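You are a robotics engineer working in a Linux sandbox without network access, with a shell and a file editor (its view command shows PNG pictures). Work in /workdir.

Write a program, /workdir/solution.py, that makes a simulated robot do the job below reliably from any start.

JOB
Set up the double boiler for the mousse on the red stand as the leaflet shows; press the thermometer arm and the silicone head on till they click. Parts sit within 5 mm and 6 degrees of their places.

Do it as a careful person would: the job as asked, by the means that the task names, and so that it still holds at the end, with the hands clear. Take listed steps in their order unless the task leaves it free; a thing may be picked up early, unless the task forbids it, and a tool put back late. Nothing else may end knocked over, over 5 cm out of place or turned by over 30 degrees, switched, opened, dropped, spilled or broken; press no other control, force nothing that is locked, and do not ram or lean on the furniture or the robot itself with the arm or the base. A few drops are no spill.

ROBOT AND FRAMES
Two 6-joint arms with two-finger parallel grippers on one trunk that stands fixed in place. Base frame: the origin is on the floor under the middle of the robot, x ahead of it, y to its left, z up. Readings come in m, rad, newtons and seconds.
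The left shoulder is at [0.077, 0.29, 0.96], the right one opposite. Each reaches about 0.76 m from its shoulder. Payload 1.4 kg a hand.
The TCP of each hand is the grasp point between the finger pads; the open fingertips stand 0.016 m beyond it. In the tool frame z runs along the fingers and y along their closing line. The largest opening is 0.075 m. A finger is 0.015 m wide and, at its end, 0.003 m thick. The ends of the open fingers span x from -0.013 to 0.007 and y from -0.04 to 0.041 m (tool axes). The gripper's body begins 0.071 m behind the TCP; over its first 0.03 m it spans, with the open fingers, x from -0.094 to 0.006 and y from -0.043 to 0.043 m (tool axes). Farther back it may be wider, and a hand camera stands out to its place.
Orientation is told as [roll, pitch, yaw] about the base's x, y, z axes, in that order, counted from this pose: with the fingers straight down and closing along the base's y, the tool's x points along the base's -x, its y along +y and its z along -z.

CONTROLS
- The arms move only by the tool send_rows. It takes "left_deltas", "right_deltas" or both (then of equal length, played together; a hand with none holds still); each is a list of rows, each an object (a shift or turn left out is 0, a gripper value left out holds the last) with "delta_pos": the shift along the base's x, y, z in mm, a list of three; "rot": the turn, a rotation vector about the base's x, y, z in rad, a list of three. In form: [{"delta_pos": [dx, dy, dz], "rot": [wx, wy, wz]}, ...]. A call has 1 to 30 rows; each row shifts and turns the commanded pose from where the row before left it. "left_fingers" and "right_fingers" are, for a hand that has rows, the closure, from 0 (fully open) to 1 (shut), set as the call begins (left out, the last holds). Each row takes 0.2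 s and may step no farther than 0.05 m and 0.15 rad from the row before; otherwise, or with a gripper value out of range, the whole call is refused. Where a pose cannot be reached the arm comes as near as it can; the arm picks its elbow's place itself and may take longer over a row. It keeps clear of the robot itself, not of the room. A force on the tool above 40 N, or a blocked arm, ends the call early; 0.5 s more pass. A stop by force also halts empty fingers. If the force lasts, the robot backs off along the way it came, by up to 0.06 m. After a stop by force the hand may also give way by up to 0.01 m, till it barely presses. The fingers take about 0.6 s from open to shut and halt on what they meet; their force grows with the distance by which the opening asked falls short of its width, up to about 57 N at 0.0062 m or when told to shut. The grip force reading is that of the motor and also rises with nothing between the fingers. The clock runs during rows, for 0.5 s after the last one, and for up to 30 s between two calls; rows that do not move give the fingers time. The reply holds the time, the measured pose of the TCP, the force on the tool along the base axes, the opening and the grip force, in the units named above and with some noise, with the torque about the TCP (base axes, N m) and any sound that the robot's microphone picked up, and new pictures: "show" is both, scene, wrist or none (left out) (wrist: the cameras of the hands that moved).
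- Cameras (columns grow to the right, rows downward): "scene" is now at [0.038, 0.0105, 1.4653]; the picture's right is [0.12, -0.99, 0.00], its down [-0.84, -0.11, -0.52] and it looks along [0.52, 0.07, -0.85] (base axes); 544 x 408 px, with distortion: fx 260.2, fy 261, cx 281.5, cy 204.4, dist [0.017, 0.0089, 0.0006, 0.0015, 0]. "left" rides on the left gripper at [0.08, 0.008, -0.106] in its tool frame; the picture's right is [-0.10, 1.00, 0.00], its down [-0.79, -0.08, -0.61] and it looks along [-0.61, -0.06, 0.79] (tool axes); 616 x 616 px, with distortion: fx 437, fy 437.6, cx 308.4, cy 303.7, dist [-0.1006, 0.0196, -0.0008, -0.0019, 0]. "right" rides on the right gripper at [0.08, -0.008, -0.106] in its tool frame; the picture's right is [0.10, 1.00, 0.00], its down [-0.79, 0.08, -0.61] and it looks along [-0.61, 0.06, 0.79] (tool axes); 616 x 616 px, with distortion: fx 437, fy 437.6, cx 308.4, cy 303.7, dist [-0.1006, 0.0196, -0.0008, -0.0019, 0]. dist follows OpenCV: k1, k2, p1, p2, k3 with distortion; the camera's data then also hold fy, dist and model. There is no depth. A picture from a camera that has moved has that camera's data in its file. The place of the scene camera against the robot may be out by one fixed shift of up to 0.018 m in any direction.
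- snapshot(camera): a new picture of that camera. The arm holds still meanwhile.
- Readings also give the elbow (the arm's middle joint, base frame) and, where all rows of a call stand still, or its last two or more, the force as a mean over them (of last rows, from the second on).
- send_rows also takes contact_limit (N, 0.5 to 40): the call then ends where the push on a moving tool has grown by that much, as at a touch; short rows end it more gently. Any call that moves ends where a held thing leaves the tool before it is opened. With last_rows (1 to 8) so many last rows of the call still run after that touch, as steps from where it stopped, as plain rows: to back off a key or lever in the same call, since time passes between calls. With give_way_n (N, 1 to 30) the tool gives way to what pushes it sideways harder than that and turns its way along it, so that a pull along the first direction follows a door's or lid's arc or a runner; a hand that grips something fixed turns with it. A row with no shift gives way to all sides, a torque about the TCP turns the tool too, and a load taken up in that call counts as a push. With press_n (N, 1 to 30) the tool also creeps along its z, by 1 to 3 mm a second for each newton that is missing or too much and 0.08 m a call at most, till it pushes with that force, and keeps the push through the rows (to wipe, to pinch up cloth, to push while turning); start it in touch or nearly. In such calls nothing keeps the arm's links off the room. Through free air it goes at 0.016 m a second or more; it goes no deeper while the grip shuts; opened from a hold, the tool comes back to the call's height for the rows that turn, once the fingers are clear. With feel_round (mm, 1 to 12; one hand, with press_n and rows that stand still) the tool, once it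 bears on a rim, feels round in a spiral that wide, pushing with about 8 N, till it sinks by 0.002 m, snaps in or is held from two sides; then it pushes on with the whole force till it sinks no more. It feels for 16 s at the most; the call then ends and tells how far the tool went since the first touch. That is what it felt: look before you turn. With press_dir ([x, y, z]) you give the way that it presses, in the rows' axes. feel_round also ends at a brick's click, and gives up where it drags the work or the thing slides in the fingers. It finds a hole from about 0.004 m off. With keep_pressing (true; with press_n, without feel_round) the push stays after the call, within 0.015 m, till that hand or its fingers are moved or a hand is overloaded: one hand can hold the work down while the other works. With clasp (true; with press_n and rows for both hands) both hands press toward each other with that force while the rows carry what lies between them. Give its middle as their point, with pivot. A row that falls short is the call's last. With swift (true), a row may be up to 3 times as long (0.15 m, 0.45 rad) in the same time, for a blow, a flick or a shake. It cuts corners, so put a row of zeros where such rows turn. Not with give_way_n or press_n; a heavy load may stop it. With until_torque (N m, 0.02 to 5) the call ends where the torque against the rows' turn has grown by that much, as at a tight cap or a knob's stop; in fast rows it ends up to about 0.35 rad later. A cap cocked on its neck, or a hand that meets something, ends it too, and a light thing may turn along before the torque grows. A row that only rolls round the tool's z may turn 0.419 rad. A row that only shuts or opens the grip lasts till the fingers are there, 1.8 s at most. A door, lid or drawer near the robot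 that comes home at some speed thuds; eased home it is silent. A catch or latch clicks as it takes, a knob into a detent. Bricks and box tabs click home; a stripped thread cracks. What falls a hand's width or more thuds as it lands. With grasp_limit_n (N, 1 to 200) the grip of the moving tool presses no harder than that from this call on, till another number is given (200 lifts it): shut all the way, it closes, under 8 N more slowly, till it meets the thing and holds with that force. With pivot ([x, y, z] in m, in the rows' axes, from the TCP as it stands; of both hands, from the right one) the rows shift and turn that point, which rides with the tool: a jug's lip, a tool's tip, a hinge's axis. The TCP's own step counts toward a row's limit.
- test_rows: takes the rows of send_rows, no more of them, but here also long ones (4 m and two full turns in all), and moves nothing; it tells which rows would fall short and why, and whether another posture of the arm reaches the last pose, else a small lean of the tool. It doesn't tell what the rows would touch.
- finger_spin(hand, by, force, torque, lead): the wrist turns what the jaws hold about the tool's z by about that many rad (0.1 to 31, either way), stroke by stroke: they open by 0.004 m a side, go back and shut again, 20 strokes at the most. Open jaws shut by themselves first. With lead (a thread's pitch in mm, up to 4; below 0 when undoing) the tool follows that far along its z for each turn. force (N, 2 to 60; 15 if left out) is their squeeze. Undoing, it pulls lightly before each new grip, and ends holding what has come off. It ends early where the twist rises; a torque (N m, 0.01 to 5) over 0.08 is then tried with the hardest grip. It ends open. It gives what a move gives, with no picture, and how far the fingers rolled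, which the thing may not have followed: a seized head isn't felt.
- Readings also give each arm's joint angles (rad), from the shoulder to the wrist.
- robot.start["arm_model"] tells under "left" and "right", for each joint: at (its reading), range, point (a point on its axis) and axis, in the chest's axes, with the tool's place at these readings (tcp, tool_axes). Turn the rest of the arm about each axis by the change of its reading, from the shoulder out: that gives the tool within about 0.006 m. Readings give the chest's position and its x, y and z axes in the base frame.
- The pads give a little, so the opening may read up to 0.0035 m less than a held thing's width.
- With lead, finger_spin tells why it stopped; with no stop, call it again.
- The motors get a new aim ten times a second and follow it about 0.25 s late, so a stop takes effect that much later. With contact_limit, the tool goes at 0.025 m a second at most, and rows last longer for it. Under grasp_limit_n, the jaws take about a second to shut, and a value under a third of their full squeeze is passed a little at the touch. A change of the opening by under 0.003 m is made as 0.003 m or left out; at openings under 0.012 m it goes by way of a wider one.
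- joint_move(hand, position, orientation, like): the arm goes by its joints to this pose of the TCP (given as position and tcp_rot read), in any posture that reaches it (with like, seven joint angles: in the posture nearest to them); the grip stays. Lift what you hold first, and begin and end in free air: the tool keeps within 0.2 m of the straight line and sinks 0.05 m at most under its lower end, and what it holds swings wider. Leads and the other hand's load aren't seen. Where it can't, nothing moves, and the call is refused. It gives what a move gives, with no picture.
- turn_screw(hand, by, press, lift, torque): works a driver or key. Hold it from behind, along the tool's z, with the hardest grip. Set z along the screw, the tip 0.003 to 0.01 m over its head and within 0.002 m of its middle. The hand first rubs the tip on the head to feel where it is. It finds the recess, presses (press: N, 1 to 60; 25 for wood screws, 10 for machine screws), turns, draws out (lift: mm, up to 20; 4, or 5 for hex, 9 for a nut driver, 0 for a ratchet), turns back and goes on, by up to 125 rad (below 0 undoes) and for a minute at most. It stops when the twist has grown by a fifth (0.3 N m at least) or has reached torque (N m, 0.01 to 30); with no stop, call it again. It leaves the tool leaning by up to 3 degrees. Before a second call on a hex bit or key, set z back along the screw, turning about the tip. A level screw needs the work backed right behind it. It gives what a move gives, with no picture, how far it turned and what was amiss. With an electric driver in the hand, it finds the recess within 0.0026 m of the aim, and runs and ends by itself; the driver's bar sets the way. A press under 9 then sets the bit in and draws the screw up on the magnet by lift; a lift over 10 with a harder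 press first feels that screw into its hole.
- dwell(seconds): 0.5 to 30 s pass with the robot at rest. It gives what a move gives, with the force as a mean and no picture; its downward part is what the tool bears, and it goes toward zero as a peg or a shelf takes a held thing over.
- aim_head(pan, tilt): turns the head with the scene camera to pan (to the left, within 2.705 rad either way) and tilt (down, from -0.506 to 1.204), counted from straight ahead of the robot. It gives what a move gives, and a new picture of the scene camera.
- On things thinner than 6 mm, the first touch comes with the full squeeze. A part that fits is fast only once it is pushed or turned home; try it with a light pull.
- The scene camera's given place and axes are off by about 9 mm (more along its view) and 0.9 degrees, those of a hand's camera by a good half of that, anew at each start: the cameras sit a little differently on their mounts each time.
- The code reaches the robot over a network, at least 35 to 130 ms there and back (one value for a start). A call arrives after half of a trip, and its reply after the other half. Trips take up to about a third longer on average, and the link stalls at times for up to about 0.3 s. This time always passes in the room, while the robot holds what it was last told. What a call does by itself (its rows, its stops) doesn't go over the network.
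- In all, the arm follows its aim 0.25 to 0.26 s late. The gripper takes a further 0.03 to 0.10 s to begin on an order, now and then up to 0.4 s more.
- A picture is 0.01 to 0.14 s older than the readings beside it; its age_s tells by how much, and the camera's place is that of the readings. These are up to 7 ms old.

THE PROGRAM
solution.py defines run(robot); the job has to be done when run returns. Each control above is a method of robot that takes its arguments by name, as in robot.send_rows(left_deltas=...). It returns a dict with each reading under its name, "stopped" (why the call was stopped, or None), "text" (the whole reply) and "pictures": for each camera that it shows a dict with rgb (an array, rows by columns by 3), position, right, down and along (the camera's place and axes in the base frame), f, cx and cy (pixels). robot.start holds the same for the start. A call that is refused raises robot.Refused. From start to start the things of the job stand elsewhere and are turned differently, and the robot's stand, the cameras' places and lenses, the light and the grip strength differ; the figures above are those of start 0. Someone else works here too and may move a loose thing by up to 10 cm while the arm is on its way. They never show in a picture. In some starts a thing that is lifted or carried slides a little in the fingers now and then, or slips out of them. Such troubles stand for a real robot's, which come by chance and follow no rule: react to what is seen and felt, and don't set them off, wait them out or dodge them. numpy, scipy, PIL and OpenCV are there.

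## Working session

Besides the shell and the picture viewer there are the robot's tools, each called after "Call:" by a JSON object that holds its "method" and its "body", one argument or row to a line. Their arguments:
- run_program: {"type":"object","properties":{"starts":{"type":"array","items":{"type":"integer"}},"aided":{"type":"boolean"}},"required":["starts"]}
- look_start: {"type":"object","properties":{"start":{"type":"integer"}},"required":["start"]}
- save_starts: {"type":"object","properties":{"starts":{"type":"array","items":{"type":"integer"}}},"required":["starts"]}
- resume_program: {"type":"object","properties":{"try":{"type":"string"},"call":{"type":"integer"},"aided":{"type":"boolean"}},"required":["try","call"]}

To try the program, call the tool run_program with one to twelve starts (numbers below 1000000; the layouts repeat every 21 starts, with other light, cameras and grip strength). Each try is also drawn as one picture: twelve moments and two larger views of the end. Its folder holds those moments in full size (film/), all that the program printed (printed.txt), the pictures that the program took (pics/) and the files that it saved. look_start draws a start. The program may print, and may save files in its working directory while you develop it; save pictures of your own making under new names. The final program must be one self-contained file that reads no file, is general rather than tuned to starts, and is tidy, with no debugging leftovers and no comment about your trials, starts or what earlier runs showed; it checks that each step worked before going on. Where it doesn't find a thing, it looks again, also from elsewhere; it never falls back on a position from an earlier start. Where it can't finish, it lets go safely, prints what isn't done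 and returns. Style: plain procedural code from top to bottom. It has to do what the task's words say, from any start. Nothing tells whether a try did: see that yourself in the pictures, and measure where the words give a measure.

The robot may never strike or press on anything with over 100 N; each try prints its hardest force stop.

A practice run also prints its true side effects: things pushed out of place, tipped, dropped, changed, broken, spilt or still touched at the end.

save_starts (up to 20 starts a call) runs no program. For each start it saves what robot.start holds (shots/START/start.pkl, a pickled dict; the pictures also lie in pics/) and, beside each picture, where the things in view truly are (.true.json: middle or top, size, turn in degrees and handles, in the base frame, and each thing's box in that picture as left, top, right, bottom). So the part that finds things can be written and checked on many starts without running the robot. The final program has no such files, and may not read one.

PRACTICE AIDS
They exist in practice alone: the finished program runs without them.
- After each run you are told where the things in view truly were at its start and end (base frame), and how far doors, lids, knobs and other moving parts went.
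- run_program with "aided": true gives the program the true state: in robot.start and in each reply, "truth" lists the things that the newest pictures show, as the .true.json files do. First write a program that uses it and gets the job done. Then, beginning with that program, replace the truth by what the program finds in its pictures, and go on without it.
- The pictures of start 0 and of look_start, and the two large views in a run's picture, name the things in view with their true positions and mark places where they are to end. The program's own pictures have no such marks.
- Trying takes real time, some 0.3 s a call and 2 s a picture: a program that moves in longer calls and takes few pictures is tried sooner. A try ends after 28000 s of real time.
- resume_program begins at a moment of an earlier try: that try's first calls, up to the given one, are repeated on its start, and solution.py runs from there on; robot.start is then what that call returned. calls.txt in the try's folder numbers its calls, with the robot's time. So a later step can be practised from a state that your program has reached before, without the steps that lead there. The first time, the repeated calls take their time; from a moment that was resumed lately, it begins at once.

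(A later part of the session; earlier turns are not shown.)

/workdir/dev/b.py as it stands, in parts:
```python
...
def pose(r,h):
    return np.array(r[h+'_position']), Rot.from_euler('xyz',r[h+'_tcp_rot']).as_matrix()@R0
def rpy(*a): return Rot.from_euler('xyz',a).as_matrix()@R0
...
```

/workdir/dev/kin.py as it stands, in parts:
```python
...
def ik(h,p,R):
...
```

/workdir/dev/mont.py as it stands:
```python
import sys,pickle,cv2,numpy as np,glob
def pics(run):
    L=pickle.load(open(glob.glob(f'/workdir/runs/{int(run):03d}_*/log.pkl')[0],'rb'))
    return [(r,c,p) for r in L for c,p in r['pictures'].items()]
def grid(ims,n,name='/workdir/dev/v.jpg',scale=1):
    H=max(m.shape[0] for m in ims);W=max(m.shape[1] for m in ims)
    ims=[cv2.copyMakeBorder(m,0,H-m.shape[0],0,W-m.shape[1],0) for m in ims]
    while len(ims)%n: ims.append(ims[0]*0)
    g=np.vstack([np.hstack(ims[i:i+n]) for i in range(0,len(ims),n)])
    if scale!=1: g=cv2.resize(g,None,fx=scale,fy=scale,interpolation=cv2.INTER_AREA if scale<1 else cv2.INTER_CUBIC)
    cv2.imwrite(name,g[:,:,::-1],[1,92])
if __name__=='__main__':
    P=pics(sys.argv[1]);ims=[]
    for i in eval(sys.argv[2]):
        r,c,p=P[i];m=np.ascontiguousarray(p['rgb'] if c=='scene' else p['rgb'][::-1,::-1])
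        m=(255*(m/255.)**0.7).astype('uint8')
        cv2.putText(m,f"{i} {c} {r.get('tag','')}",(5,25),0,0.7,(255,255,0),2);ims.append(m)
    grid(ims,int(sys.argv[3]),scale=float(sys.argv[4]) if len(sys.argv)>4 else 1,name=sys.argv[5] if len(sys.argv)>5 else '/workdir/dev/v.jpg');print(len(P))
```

```bash
cd /workdir
mkdir -p src; cat > src/10_geom.py <<'E'
# ---------------------------------------------------------------- frames and kinematics

def rx(a):
    c, s = np.cos(a), np.sin(a)
    return np.array([[1, 0, 0], [0, c, -s], [0, s, c]])


def ry(a):
    c, s = np.cos(a), np.sin(a)
    return np.array([[c, 0, s], [0, 1, 0], [-s, 0, c]])


def rz(a):
    c, s = np.cos(a), np.sin(a)
    return np.array([[c, -s, 0], [s, c, 0], [0, 0, 1]])


def frame(p=(0, 0, 0), R=None):
    T = np.eye(4)
    T[:3, 3] = p
    if R is not None:
        T[:3, :3] = R
    return T


def inverse(T):
    return frame(-T[:3, :3].T @ T[:3, 3], T[:3, :3].T)


def apply(T, points):
    return np.asarray(points) @ T[:3, :3].T + T[:3, 3]


def shifted(T, by):
    return frame(T[:3, 3] + by, T[:3, :3])


def twist(d):
    """The frame of a small shift d[:3] and turn d[3:]."""
    return frame(d[:3], cv2.Rodrigues(np.array(d[3:], float))[0])


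def untwist(T):
    return np.r_[T[:3, 3], Rotation.from_matrix(T[:3, :3]).as_rotvec()]


def adjoint(T):
    """Takes a small motion told in the frame T into the frame that T is told in."""
    A = np.zeros((6, 6))
    A[:3, :3] = A[3:, 3:] = T[:3, :3]
    A[:3, 3:] = np.cross(T[:3, 3], T[:3, :3].T).T
    return A


def unit(v):
    return v / (np.linalg.norm(v, axis=-1, keepdims=True) + 1e-12)


def joint_frames(hand, q):
    """Points and axes of the six joints, and the frame of the tool."""
    s = SIDE[hand]
    base = np.array([0.06, 0.3 * s, 0.96])
    R = rz(-s * q[0])
    across = R[:, 1]
    shoulder = base + 0.02 * R[:, 0]
    R = R @ ry(q[1])
    elbow = shoulder + UPPER_ARM * R[:, 2]
    R = R @ ry(q[2])
    wrist = elbow + R @ FOREARM
    R = R @ ry(q[3])
    centre = wrist + WRIST * R[:, 2]
    swing = -s * R[:, 0]
    R = R @ rx(-s * (q[4] - np.pi / 2)) @ rz(-s * q[5])
    points = np.array([base, shoulder, elbow, wrist, centre, centre])
    axes = np.array([-s * UP, across, across, across, swing, -s * R[:, 2]])
    return points, axes, frame(centre + R @ TOOL, R)


def forward(hand, q):
    return joint_frames(hand, q)[2]


def jacobian(hand, q, point=None):
    """Shift of a point on the tool, and the tool's turn, for each joint (base axes)."""
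    points, axes, T = joint_frames(hand, q)
    point = T[:3, 3] if point is None else point
    return np.vstack([np.cross(axes, point - points).T, axes.T])


def joints_for(hand, T):
    """Joint angles for a tool frame; beyond reach the elbow angle falls below its limit."""
    s = SIDE[hand]
    centre = T[:3, 3] - T[:3, :3] @ TOOL - [0.06, 0.3 * s, 0.96]
    pan = np.arctan2(centre[1], centre[0])
    M = rz(-pan) @ T[:3, :3]
    pitch = np.arctan2(M[0, 2], M[2, 2]) % (2 * np.pi)
    swing = -np.arcsin(np.clip(M[1, 2], -1, 1))
    roll = np.arctan2(M[1, 0], M[1, 1])
    out = np.hypot(centre[0], centre[1]) - 0.02 - WRIST * np.sin(pitch)
    up = centre[2] - WRIST * np.cos(pitch)
    fore, crook = np.linalg.norm(FOREARM), np.arctan2(-FOREARM[0], FOREARM[2])
    k = (out * out + up * up - UPPER_ARM ** 2 - fore ** 2) / (2 * UPPER_ARM * fore)
    bend = np.arccos(max(k, -1)) if k <= 1 else 1 - k
    lift = np.arctan2(out, up) - np.arctan2(fore * np.sin(bend), UPPER_ARM + fore * np.cos(bend))
    return np.array([-s * pan, lift, bend + crook, pitch - lift - bend - crook, np.pi / 2 - s * swing, -s * roll])

E
cat > dev/v0.py <<'E'
import cv2,pickle,glob,sys,time
import numpy as np
from scipy.spatial import ConvexHull
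from scipy.spatial.transform import Rotation
np.set_printoptions(precision=2,suppress=True,linewidth=200)
SIDE={'left':1.,'right':-1.};UP=np.array([0,0,1.]);UPPER_ARM=.264;FOREARM=np.array([-.06,0,.245]);WRIST=.074;TOOL=np.array([.044,0,.1663])
exec(open('/workdir/src/10_geom.py').read())
from mont import pics,grid
RNG=np.random.default_rng(0)
def tool_read(r,h): return frame(r[h+'_position'],Rotation.from_euler('xyz',r[h+'_tcp_rot']).as_matrix()@np.diag([-1.,1,-1]))
def loft(rings,solid=True,spacing=2.,crease=0.6):
    V=np.array(rings,float)
    V=np.concatenate([V[:1]*0+V[0].mean(0),V,V[-1:]*0+V[-1].mean(0)])
    W=np.roll(V,-1,1)
    N=unit(np.cross(W[1:]-V[:-1],V[1:]-W[:-1]))
    a,b,n1,n2=[np.concatenate([x.reshape(-1,3),y.reshape(-1,3)]) for x,y in [(V[1:-1],V[1:-2]),(W[1:-1],V[2:-1]),(N[:-1],N[1:-1]),(N[1:],np.roll(N,1,1)[1:-1])]]
    L=np.linalg.norm(b-a,axis=1);n=np.maximum(1,(L/spacing+.377).astype(int));i=np.repeat(np.arange(len(L)),n)
    f=(np.arange(len(i))-np.repeat(np.cumsum(n)-n,n)+.5)/n[i]
    E=np.c_[(a[i]+(b-a)[i]*f[:,None])/1000,unit(b-a)[i],n1[i],n2[i],((n1*n2).sum(1)<np.cos(crease))[i],(L/n)[i]/1000]
    S=[np.unique(ConvexHull(V.reshape(-1,3)/1000).equations.round(5),axis=0)] if solid else []
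    return E,S
def join(*p): return np.vstack([x[0] for x in p]),sum([x[1] for x in p],[])
def lathe(prof,x=0,y=0,n=48,**k):
    a=np.arange(n)*2*np.pi/n
    return loft([np.c_[x+r*np.cos(a),y+r*np.sin(a),z+0*a] for r,z in prof],**k)
def block(prof,x=0,y=0,**k):
    return loft([[(x+a*u/2,y+b*v/2,z) for a,b in [(1,1),(-1,1),(-1,-1),(1,-1)]] for u,v,z in prof],**k)
def plate(lx,ly,r,prof,n=8,**k):
    return loft([[(a*(lx/2-r)+(r-d)*np.cos(t),b*(ly/2-r)+(r-d)*np.sin(t),z) for i,(a,b) in enumerate([(1,1),(-1,1),(-1,-1),(1,-1)]) for t in np.linspace(i,i+1,n)*np.pi/2] for d,z in prof],**k)
def project(c,X):
    z=np.maximum(X[...,2],1e-3);x=X[...,0]/z;y=X[...,1]/z;r=np.minimum(x*x+y*y,3);k1,k2,p1,p2,_=c['dist'];g=1+r*(k1+k2*r)
    return np.stack([c['f']*(x*g+2*p1*x*y+p2*(r+2*x*x))+c['cx']+PO,c['fy']*(y*g+p1*(r+2*y*y)+2*p2*x*y)+c['cy']+PO],-1)
PO=0.
def rays(c,uv):
    K=np.array([[c['f'],0,c['cx']],[0,c['fy'],c['cy']],[0,0,1]])
    p=cv2.undistortPointsIter(np.array(uv,float).reshape(-1,1,2),K,np.array(c['dist']),None,None,(3,30,1e-6))[:,0]
    return np.c_[p,np.ones(len(p))]
def camT(c): return frame(c['position'],Rotation.from_matrix(np.c_[c['right'],c['down'],c['along']]).as_matrix())
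def hidden(S,eye,P,grow=-0.0004):
    h=np.zeros(len(P),bool)
    for E in S:
        a=E[:,:3]@eye+E[:,3]-grow;b=P@E[:,:3].T+E[:,3]-grow
        with np.errstate(all='ignore'): t=a/(a-b)
        h|=~((a>0)&(b>0)).any(1)&(np.where(a>0,t,0).max(1)<np.where(b>0,t,1).min(1))
    return h
def prep(c,cam):
    if 'feat' in c: return c
    l=np.log(cv2.GaussianBlur(c['rgb'].astype('f4'),(0,0),0.7)+25)
    F=c['feat']=l@np.array([[1/3,1,-.4],[1/3,-1,-.4],[1/3,0,.8]],'f4')
    G=cv2.GaussianBlur(F,(0,0),0.7);gx=cv2.Sobel(G,-1,1,0)/8;gy=cv2.Sobel(G,-1,0,1)/8
    xx,yy,xy=(gx*gx).sum(2),(gy*gy).sum(2),(gx*gy).sum(2);m=np.sqrt(xx+yy);th=.5*np.arctan2(2*xy,xx-yy)
    n=c['noise']=max(np.percentile(m,35),0.002)
    e=cv2.Canny((m*np.cos(th)/n*50).astype('i2'),(m*np.sin(th)/n*50).astype('i2'),50*2.2,50*3.6,L2gradient=True)>0
    c['edge']=e
    c['far']=np.stack([cv2.distanceTransform((~(e&(np.abs(np.cos(th-k*np.pi/12))>np.cos(.3)))).astype('u1'),cv2.DIST_L2,3) for k in range(12)])
    M=np.zeros(m.shape,'u1')
    if cam!='scene':
        poly=np.array([(0,0),(616,0),(616,225),(480,325),(440,388),(415,388),(432,160),(312,148),(312,100),(212,96),(212,368),(180,368),(140,315),(0,190)])
        if cam=='left': poly[:,0]=616-poly[:,0]-8
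        cv2.fillPoly(M,[615-poly],1)
    c['mask']=M
    return c
def visible(c,model,T,others=(),step=3):
    E,S=model;eye=inverse(T)[:3,3];d=unit(eye-E[:,:3]);f1=(d*E[:,6:9]).sum(1);f2=(d*E[:,9:12]).sum(1)
    rim=(f1>0)!=(f2>0)
    i=np.flatnonzero(rim|((E[:,12]>0)&(f1>.12)&(f2>.12)))
    X=apply(T,E[i,:3]);u=project(c,X);H,W=c['mask'].shape
    k=(X[:,2]>.02)&(u[:,0]>4)&(u[:,0]<W-5)&(u[:,1]>4)&(u[:,1]<H-5);i,u=i[k],u[k]
    i=i[c['mask'][u[:,1].astype(int),u[:,0].astype(int)]==0]
    i=i[~hidden(S,eye,E[i,:3])]
    for m2,T2 in others: i=i[~hidden(m2[1],inverse(T2)[:3,3],apply(inverse(T2)@T,E[i,:3]))]
    return i,rim[i]
def linear(c,E,T):
    X=apply(T,E[:,:3]);u=project(c,X)
    D=np.stack([(project(c,X+1e-5*T[:3,k])-u)/1e-5 for k in range(3)],-1)
    t=np.einsum('nij,nj->ni',D,E[:,3:6]);w=np.linalg.norm(t,axis=1)*E[:,13];t=unit(t)
    J=np.concatenate([D,np.cross(E[:,None,:3],D)],2)
    return u,np.c_[-t[:,1],t[:,0]],w,J
def coarse(c,model,T,C,others=(),N=1500):
    i,rim=visible(c,model,T,others)
    if len(i)<10: return T,0
    u,n,w,J=linear(c,model[0][i],T);w=w*np.where(rim,1,.4)
    k=np.searchsorted(np.cumsum(w),(np.arange(200)+.5)/200*w.sum());u,n,J=u[k],n[k],J[k]
    o=np.round(np.arctan2(n[:,1],n[:,0])/np.pi*12).astype(int)%12
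    L=np.linalg.cholesky(C);A=(J@L).reshape(-1,6);_,s,Vt=np.linalg.svd(A/np.sqrt(len(u)),full_matrices=False);A=A@Vt.T
    Z=RNG.normal(size=(N,6))*(s>s[0]/4);sig=max(s[0]/5,1.5);H,W=c['mask'].shape
    while True:
        U=u+(Z@A.T).reshape(len(Z),-1,2)+.5
        d=c['far'][o,np.clip(U[...,1],0,H-1).astype(int),np.clip(U[...,0],0,W-1).astype(int)]
        sc=(1/(1+(d/max(sig,1.2))**2)).mean(1)-0.003*(Z*Z).sum(1)
        b=np.argsort(-sc)[:40]
        if sig<.5: break
        Z=np.repeat(Z[b],15,0);Z[1:]+=RNG.normal(size=Z[1:].shape)*np.minimum(.6*sig/s,.6);sig*=.8
    return T@twist(L@Vt.T@Z[b[0]]),sc[b[0]]
def edges_at(c,u,n,reach):
    s=np.arange(-reach-1,reach+1.01,.5);t=np.c_[n[:,1],-n[:,0]];P=0
    for k in(-1.5,0,1.5):
        U=(u[:,None]+s[None,:,None]*n[:,None]+k*t[:,None]).astype('f4')
        P=P+cv2.remap(c['feat'],U[...,0],U[...,1],cv2.INTER_CUBIC,borderMode=cv2.BORDER_REPLICATE)/3
    g=np.linalg.norm(P[:,2:]-P[:,:-2],axis=2);s=s[2:-2];a,b,d=g[:,:-2],g[:,1:-1],g[:,2:]
    q=np.where((b>=a)&(b>d)&(b>2.5*c['noise']),np.sqrt(b)/(1+(s/(reach*.5))**2),0);k=q.argmax(1);r=np.arange(len(u))
    a,b,d=a[r,k],b[r,k],d[r,k]
    return s[k]+.25*(a-d)/np.minimum(a-2*b+d,-1e-9),q[r,k]>0
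def fine(c,model,T,T0,C,others=(),reaches=(4,3,2.5,2,2)):
    for reach in reaches:
        i,rim=visible(c,model,T,others)
        if len(i)<5: return T,0,np.zeros((6,6))
        u,n,w,J=linear(c,model[0][i],T);w=w*np.where(rim,1,.4);J=np.einsum('ni,nij->nj',n,J)
        e,ok=edges_at(c,u,n,reach);e=np.where(ok,e,9);d=np.zeros(6);x=untwist(inverse(T0)@T);Ci=np.linalg.inv(C)
        for _ in range(4):
            r=e-J@d;W=ok*w/10/(1+(r/(reach*.35))**2)**2;H=J.T@(J*W[:,None]);d=np.linalg.solve(H+Ci,J.T@(W*e)-Ci@x)
        T=T@twist(d)
    return T,(w*(np.abs(r)<1)).sum()/w.sum(),H
def draw(c,items,z=2,crop=None,flip=True,txt=''):
    m=cv2.resize((255*(c['rgb']/255.)**.7).astype('u1'),None,fx=z,fy=z,interpolation=cv2.INTER_CUBIC);U=[]
    for model,T in items:
        i,rim=visible(c,model,T);u=(project(c,apply(T,model[0][i,:3]))+.5)*z-.5;U.append(u)
        for p,r in zip(u,rim): cv2.circle(m,tuple((p*16).astype(int)),12,(0,255,0) if r else (0,255,255),-1,cv2.LINE_AA,4)
    if crop:
        u=np.vstack(U);mid=(u.min(0)+u.max(0))/2;x,y=np.clip(mid-crop/2,0,np.array(m.shape[1::-1])-crop).astype(int);m=m[y:y+crop,x:x+crop]
    m=np.ascontiguousarray(m[::-1,::-1] if flip else m);cv2.putText(m,txt,(5,22),0,.7,(255,255,0),2)
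    return m
def fitdims(build,p,obs,free,iters=(6,5,4,3,3,2,2),prior=3.):
    "obs: list of [c,T,T0,C]"
    for reach in iters:
        M=build(p);Ms=[build({**p,k:p[k]+1e-4})[0] for k in free];nf=len(free)
        H=np.zeros((nf+6*len(obs),)*2);g=np.zeros(len(H));H[:nf,:nf]=np.eye(nf)/prior**2;R=[]
        for j,(c,T,T0,C) in enumerate(obs):
            i,rim=visible(c,M,T);u,n,w,J=linear(c,M[0][i],T);J=np.einsum('ni,nij->nj',n,J);e,ok=edges_at(c,u,n,reach);e=np.where(ok,e,9)
            A=np.zeros((len(i),len(H)));sl=slice(nf+6*j,nf+6*j+6);A[:,sl]=J
            for k in range(nf):
                if len(Ms[k])==len(M[0]): A[:,k]=(J[:,:3]*(Ms[k][i,:3]-M[0][i,:3])).sum(1)/1e-4
            W=ok*w*np.where(rim,1,.4)/5/(1+(e/(reach*.5))**2)**2;H+=A.T@(A*W[:,None]);g+=A.T@(W*e);Ci=np.linalg.inv(C);H[sl,sl]+=Ci;g[sl]-=Ci@untwist(inverse(T0)@T);R.append((w*(abs(e)<1)).sum()/w.sum())
        d=np.linalg.solve(H,g)
        for k,f in enumerate(free): p[f]+=d[k]
        for j,o in enumerate(obs): o[1]=o[1]@twist(d[nf+6*j:nf+6*j+6])
    sd=np.sqrt(np.diag(np.linalg.inv(H)))
    print(np.array(R));print(', '.join(f'{k}={p[k]:.2f}({sd[i]:.1f})' for i,k in enumerate(free)))
def cov(T,t,r):
    A=adjoint(inverse(T));return A@np.diag([t*t]*3+[r*r]*3)@A.T
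E
cat > dev/m1.py <<'E'
from v0 import *
p=dict(h=8,cr=30,py=80,ri=66,ro=71,rh=15,ty=-30,tr=7,sh=149,pw=9,cx=-40,cy=-100,ci=27,co=32,sx=50,ay=-70,by=-135,aw=31,at=13,bw=27,bt=16,st=45,wall=1.5,pc=1.5,pch=2.5)
def stand(p):
    g=type('g',(),p)
    return join(plate(170,340,g.cr,[(0,0),(0,g.h-1),(1,g.h)],spacing=4,crease=1),
     lathe([(g.ro,g.h),(g.ro,g.rh),(g.ri,g.rh),(g.ri,g.h)],0,g.py,n=96),lathe([(g.co,g.h),(g.co,g.rh),(g.ci,g.rh),(g.ci,g.h)],g.cx,g.cy),
     lathe([(g.tr,g.h),(g.tr,g.sh)],0,g.ty,n=24),block([(g.pw,g.pw,g.sh),(g.pw,g.pw,163-g.pch),(g.pw-2*g.pc,g.pw-2*g.pc,163)],0,g.ty),
     *[block([(t,w,g.h),(t,w,g.st),(t-2*g.wall,w-2*g.wall,g.st),(t-6,w-6,g.st-3)],g.sx,y) for t,w,y in[(g.at,g.aw,g.ay),(g.bt,g.bw,g.by)]])
if __name__=='__main__':
  P=pics(6);S=frame([.466,-.052,.74],rz(np.radians(-1)));M=stand(p);obs=[];ims=[]
  for k in [3,25,26,4,11,18]:
    r,cam,c=P[k];prep(c,cam);T0=inverse(camT(c))@S;C=cov(T0,.008,.04)
    t=time.time();T,s=coarse(c,M,T0,C);T,s=coarse(c,M,T,C/9);T,q,H=fine(c,M,T,T0,C);print(k,s,q,time.time()-t);obs.append([c,T,T0,C])
  grid([draw(o[0],[(M,o[1])],z=1) for o in obs],3)
E
cd dev; python3 m1.py
```

```text
3 0.6027884695859694 0.6187993065623322 0.06834983825683594
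25 0.6635333396439178 0.7313597492711277 0.059728384017944336
26 0.6153211967769849 0.5999350236315687 0.05619406700134277
4 0.5047368611265983 0.5095028161868873 0.0414118766784668
11 0.6211138003845565 0.6570694330293959 0.06706809997558594
18 0.6109638361697842 0.7047842444429742 0.040518760681152344
```

View /workdir/dev/v.jpg

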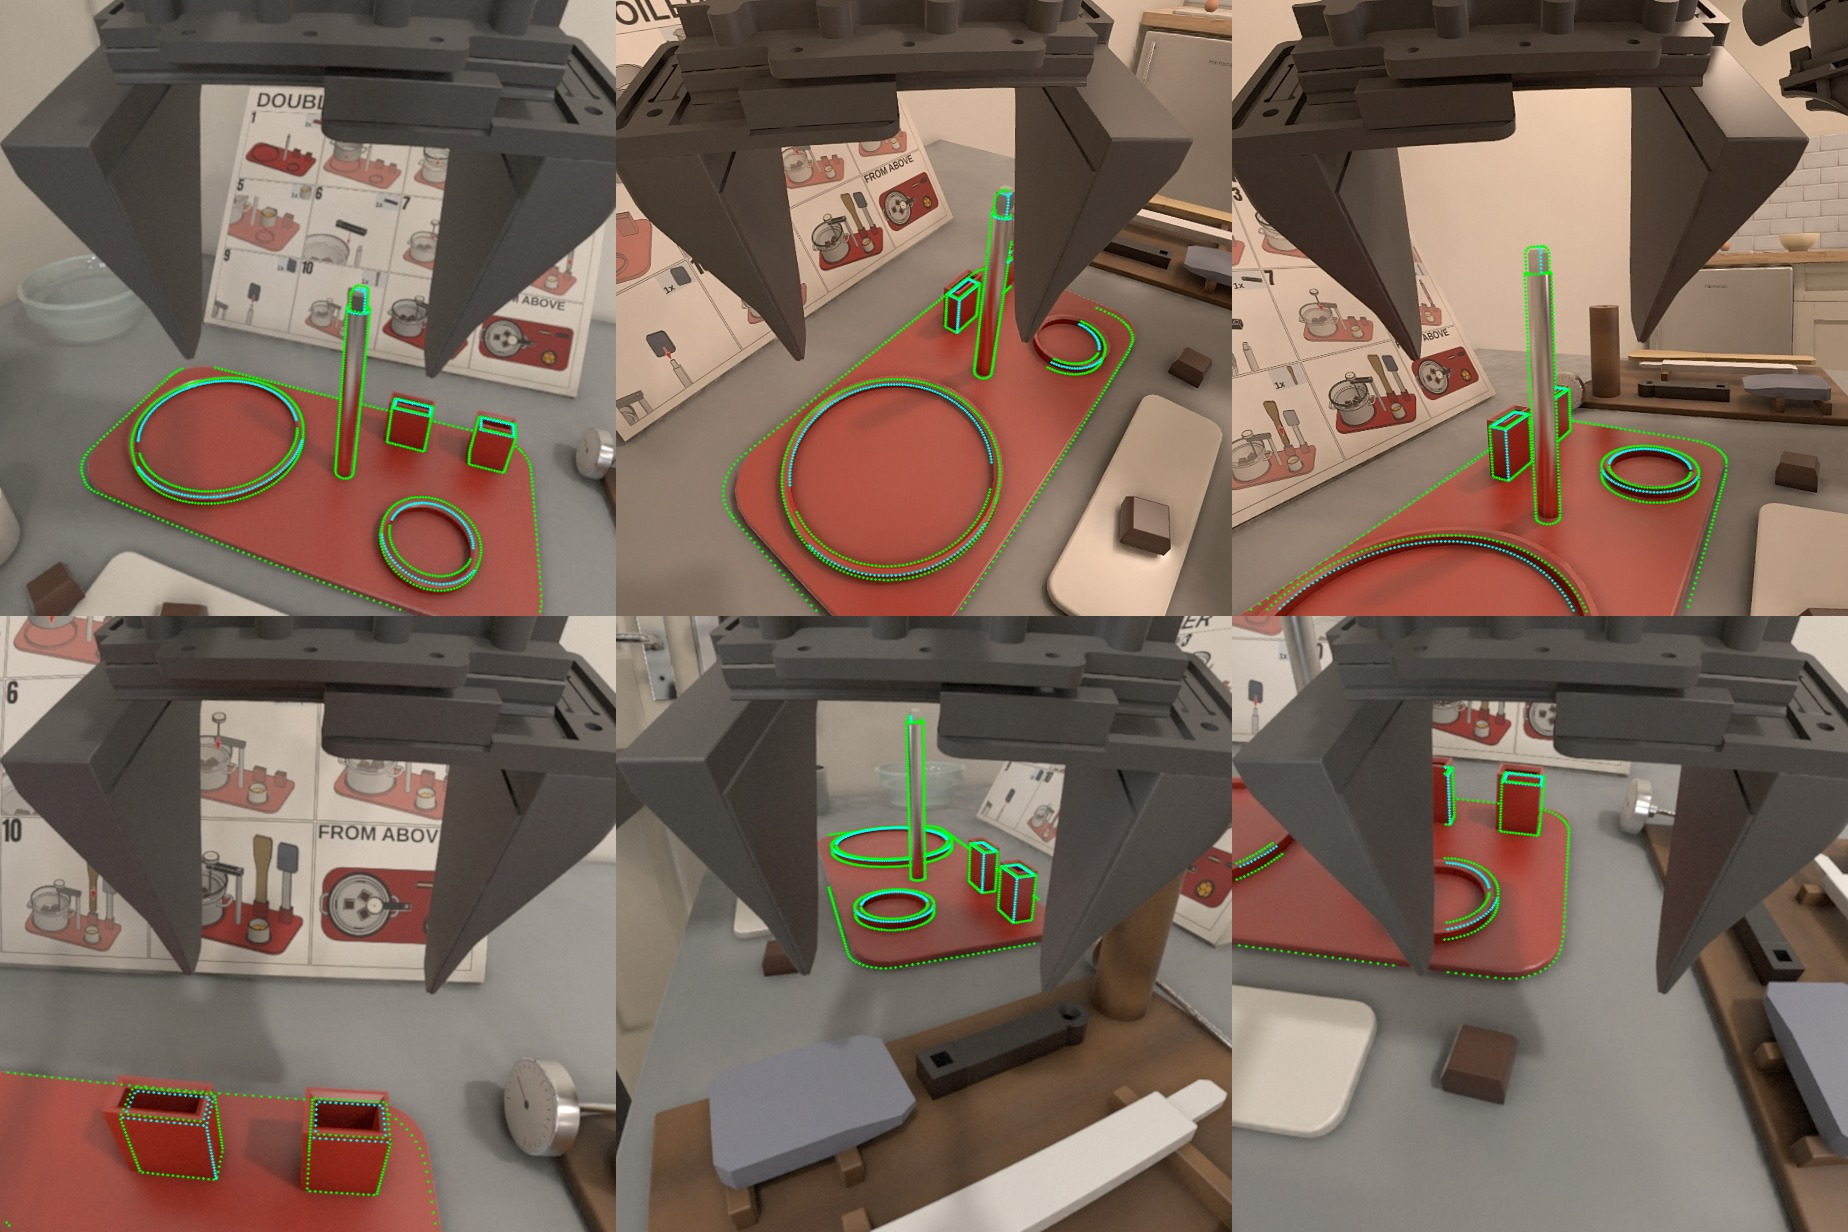

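```bash
cd /workdir/dev; cat > m2.py <<'E'
from m1 import *
p.update(h=6,rh=12,aw=34,bw=28,bt=17,at=14,st=46,wall=2,py=80,ri=66.5,ro=71.5,cr=30)
P=pics(6);P5=pics(5);S=frame([.466,-.052,.74],rz(np.radians(-1)))
V=[P[k] for k in [3,25,26,4,11,18,1,2,5,24,23]]+[P5[-1]]
for it in range(3):
  M=stand(p);obs=[]
  for r,cam,c in V:
    prep(c,cam);T0=inverse(camT(c))@S;C=cov(T0,.008,.04)
    T,s=coarse(c,M,T0,C);T,s=coarse(c,M,T,C/9);T,q,H=fine(c,M,T,T0,C);obs.append([c,T,T0,C])
  fitdims(stand,p,obs,[k for k in p if k not in('pc','pch')],iters=(8,6,5,4,3,3,2,2) if it==0 else (3,3,2,2,2))
for (r,cam,c),o in zip(V,obs):
    d=untwist(inverse(tool_read(r,cam))@S@inverse(o[1])@inverse(camT(c))@tool_read(r,cam));print(cam,d[:3]*1000,np.degrees(d[3:]),c['noise'])
grid([draw(o[0],[(M,o[1])],z=2)[-700:] for o in [obs[0],obs[3]]],1)
E
python3 m2.py
```

```text
[0.68 0.76 0.79 0.67 0.76 0.76 0.72 0.74 0.51 0.71 0.79 0.75]
h=6.58(0.1), cr=28.79(0.3), py=81.84(0.1), ri=66.68(0.1), ro=71.06(0.1), rh=11.93(0.1), ty=-27.77(0.2), tr=6.88(0.0), sh=149.70(0.2), pw=8.27(0.1), cx=-40.48(0.1), cy=-98.12(0.1), ci=28.18(0.1), co=31.20(0.1), sx=51.75(0.1), ay=-67.80(0.1), by=-132.74(0.1), aw=34.39(0.1), at=14.41(0.1), bw=28.84(0.1), bt=17.07(0.1), st=48.05(0.2), wall=1.78(0.1)
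[0.74 0.75 0.79 0.81 0.76 0.78 0.76 0.76 0.59 0.67 0.71 0.86]
h=6.55(0.1), cr=28.50(0.4), py=82.20(0.1), ri=66.88(0.1), ro=71.12(0.1), rh=11.93(0.1), ty=-27.61(0.1), tr=6.89(0.0), sh=149.85(0.2), pw=7.99(0.1), cx=-40.05(0.1), cy=-98.33(0.1), ci=28.33(0.1), co=31.06(0.1), sx=52.44(0.1), ay=-67.58(0.1), by=-132.58(0.1), aw=34.78(0.1), at=14.73(0.1), bw=28.85(0.1), bt=17.25(0.1), st=48.46(0.2), wall=1.79(0.1)
[0.78 0.78 0.81 0.81 0.76 0.74 0.78 0.76 0.74 0.65 0.77 0.86]
h=6.28(0.1), cr=29.00(0.4), py=82.28(0.1), ri=66.91(0.1), ro=71.28(0.1), rh=11.79(0.1), ty=-27.31(0.1), tr=6.80(0.0), sh=149.75(0.2), pw=8.04(0.1), cx=-39.83(0.1), cy=-98.47(0.1), ci=28.43(0.1), co=30.84(0.1), sx=52.55(0.1), ay=-67.48(0.1), by=-132.45(0.1), aw=34.79(0.1), at=14.77(0.1), bw=28.82(0.1), bt=17.34(0.1), st=48.48(0.2), wall=1.98(0.1)
right [ 2.47 -4.    3.49] [0.94 0.3  2.51] 0.0066003483
left [16.56  9.38 -4.79] [1.58 5.51 0.95] 0.004937279
left [24.61  7.94 -3.02] [ 1.95  5.32 -0.2 ] 0.0051803095
right [-1.24 -1.7   4.15] [0.43 0.92 2.57] 0.006168563
right [-0.2   2.97 -0.35] [-1.43 -0.62  3.24] 0.006707058
right [-2.62 -3.44  4.21] [0.43 0.08 2.8 ] 0.005297413
right [-1.17 -4.07  2.85] [ 0.52 -0.09  2.74] 0.006137936
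left [14.22 10.6   3.14] [-1.57  2.33  1.52] 0.004950898
right [ 2.43 -3.54  3.29] [0.61 1.3  2.99] 0.0060719056
left [17.27 12.45  2.81] [-0.2   4.72  2.03] 0.004651427
left [14.29  9.74  1.1 ] [-0.46  2.99  0.77] 0.0047502373
right [-3.85 -3.73  4.47] [1.24 0.08 2.68] 0.006435662
```

View /workdir/dev/v.jpg

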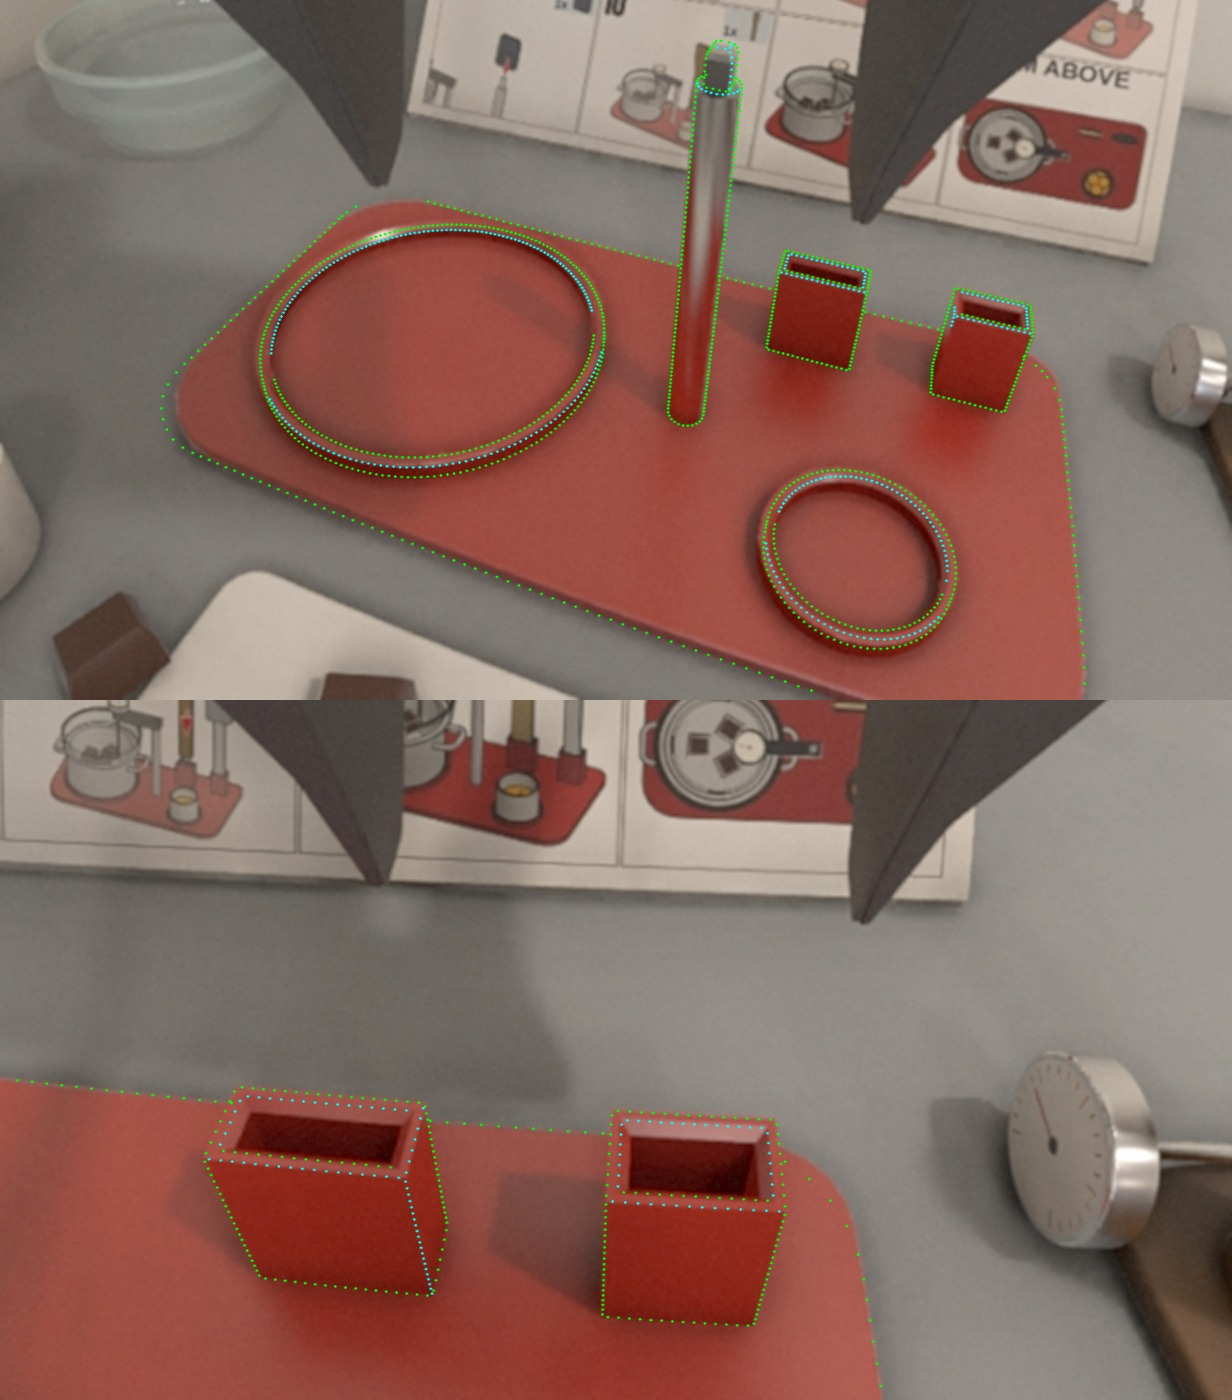

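```bash
cd /workdir/dev; cat > m3.py <<'E'
from m1 import *
from scipy.optimize import least_squares
P=pics(6);r,cam,c=P[7]
im=c['rgb'].astype('f4');red=(np.log(im[...,0]+10)-np.log(im[...,1]+10))
g=im[...,1]
m=(red>0.45).astype('u1');n,lab,st,ce=cv2.connectedComponentsWithStats(m);k=lab[615-(1120-616),615-(960-616)]
cn=max(cv2.findContours((lab==k).astype('u1'),0,1)[0],key=len)[:,0].astype(float)
X=rays(c,cn)[:,:2]
src=rays(c,615-(np.array([(816,1008),(1053,1016),(1054,1138),(813,1131)])-616))[:,:2]
dst=np.array([(-170,-85),(170,-85),(170,85),(-170,85.)])
def f(x):
    H=cv2.getPerspectiveTransform(np.float32(x[:8].reshape(4,2)),np.float32(dst));u=cv2.perspectiveTransform(X[None],H)[0];R=x[8]
    q=abs(u)-[170-R-.7,85-R-.7];return np.linalg.norm(np.maximum(q,0),axis=1)+np.minimum(q.max(1),0)-R
s=least_squares(f,np.r_[src.ravel(),30],loss='cauchy',diff_step=1e-3);print(s.x[8])
H=cv2.getPerspectiveTransform(np.float32(dst),np.float32(s.x[:8].reshape(4,2)))
Z=4;gx,gy=np.meshgrid(np.arange(-180*Z,180*Z)/Z,np.arange(-90*Z,90*Z)/Z)
u=cv2.perspectiveTransform(np.dstack([gx,gy]),H);U=project(c,np.dstack([u,gx*0+1])).astype('f4')
o=cv2.convertScaleAbs(cv2.remap(c['rgb'],U[...,0],U[...,1],cv2.INTER_CUBIC),alpha=1.7)
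for x in range(-170,171,10):
    for y in range(-80,81,10): cv2.circle(o,((x+180)*Z,(y+90)*Z),2 if x%50==0 and y%50==0 else 1,(0,255,0),-1)
for a in [180,60,-60]:
    q=(np.array([(1,1,0),(-1,1,0),(-1,-1,0),(1,-1,0)])*13+[24,0,0])@rz(np.radians(a)).T+[-80,0,0]
    cv2.polylines(o,[((q[:,:2]+[180,90])*Z).astype(int)],True,(0,255,255))
grid([o],1,name='v2.jpg')
p.update(h=8,cr=30,ri=66.5,ro=71,rh=13.5,pw=8,ci=27.5,co=31.5,sx=52,aw=34.5,at=14.5,bw=28.5,bt=17.5,st=50,wall=2,sh=150)
P5=pics(5);S=frame([.466,-.052,.74],rz(np.radians(-1)))
V=[P[k] for k in [3,25,26,4,11,18,1,2,5,24,23]]+[P5[-1]]
for it in range(3):
  M=stand(p);obs=[]
  for r,cam,c in V:
    prep(c,cam);T0=inverse(camT(c))@S;C=cov(T0,.008,.04)
    T,s=coarse(c,M,T0,C);T,s=coarse(c,M,T,C/9);T,q,H=fine(c,M,T,T0,C);obs.append([c,T,T0,C])
  fitdims(stand,p,obs,[k for k in p if k not in('pc','pch','py')],iters=(3,3,2,2,2))
grid([draw(o[0],[(M,o[1])],z=2)[-750:] for o in [obs[0],obs[1]]],1)
E
python3 m3.py
```

```text
37.76516190040509
[0.69 0.76 0.78 0.75 0.74 0.74 0.7  0.77 0.67 0.7  0.79 0.8 ]
h=7.43(0.1), cr=30.51(0.3), ri=66.50(0.1), ro=70.52(0.1), rh=12.83(0.1), ty=-29.05(0.1), tr=6.92(0.0), sh=149.29(0.2), pw=7.97(0.1), cx=-39.77(0.1), cy=-99.13(0.1), ci=28.11(0.1), co=31.32(0.1), sx=52.52(0.1), ay=-68.66(0.1), by=-133.38(0.1), aw=34.65(0.1), at=14.74(0.1), bw=28.77(0.1), bt=17.24(0.1), st=49.19(0.2), wall=1.94(0.1)
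[0.73 0.75 0.79 0.8  0.77 0.79 0.75 0.74 0.69 0.78 0.81 0.78]
h=6.95(0.1), cr=30.25(0.3), ri=66.52(0.1), ro=69.90(0.1), rh=12.58(0.1), ty=-28.29(0.1), tr=6.94(0.0), sh=149.49(0.2), pw=8.06(0.1), cx=-39.99(0.1), cy=-98.74(0.1), ci=28.51(0.1), co=31.05(0.1), sx=52.61(0.1), ay=-67.95(0.1), by=-132.74(0.1), aw=34.71(0.1), at=14.79(0.1), bw=28.76(0.1), bt=17.29(0.1), st=48.78(0.2), wall=1.96(0.1)
[0.74 0.72 0.79 0.82 0.78 0.75 0.75 0.78 0.7  0.78 0.81 0.82]
h=6.59(0.1), cr=29.58(0.3), ri=66.36(0.1), ro=69.54(0.1), rh=12.30(0.1), ty=-27.90(0.1), tr=6.91(0.0), sh=149.48(0.2), pw=8.03(0.1), cx=-40.02(0.1), cy=-98.70(0.1), ci=28.55(0.1), co=30.84(0.1), sx=52.56(0.1), ay=-67.68(0.1), by=-132.56(0.1), aw=34.72(0.1), at=14.80(0.1), bw=28.79(0.1), bt=17.32(0.1), st=48.62(0.2), wall=2.00(0.1)
```

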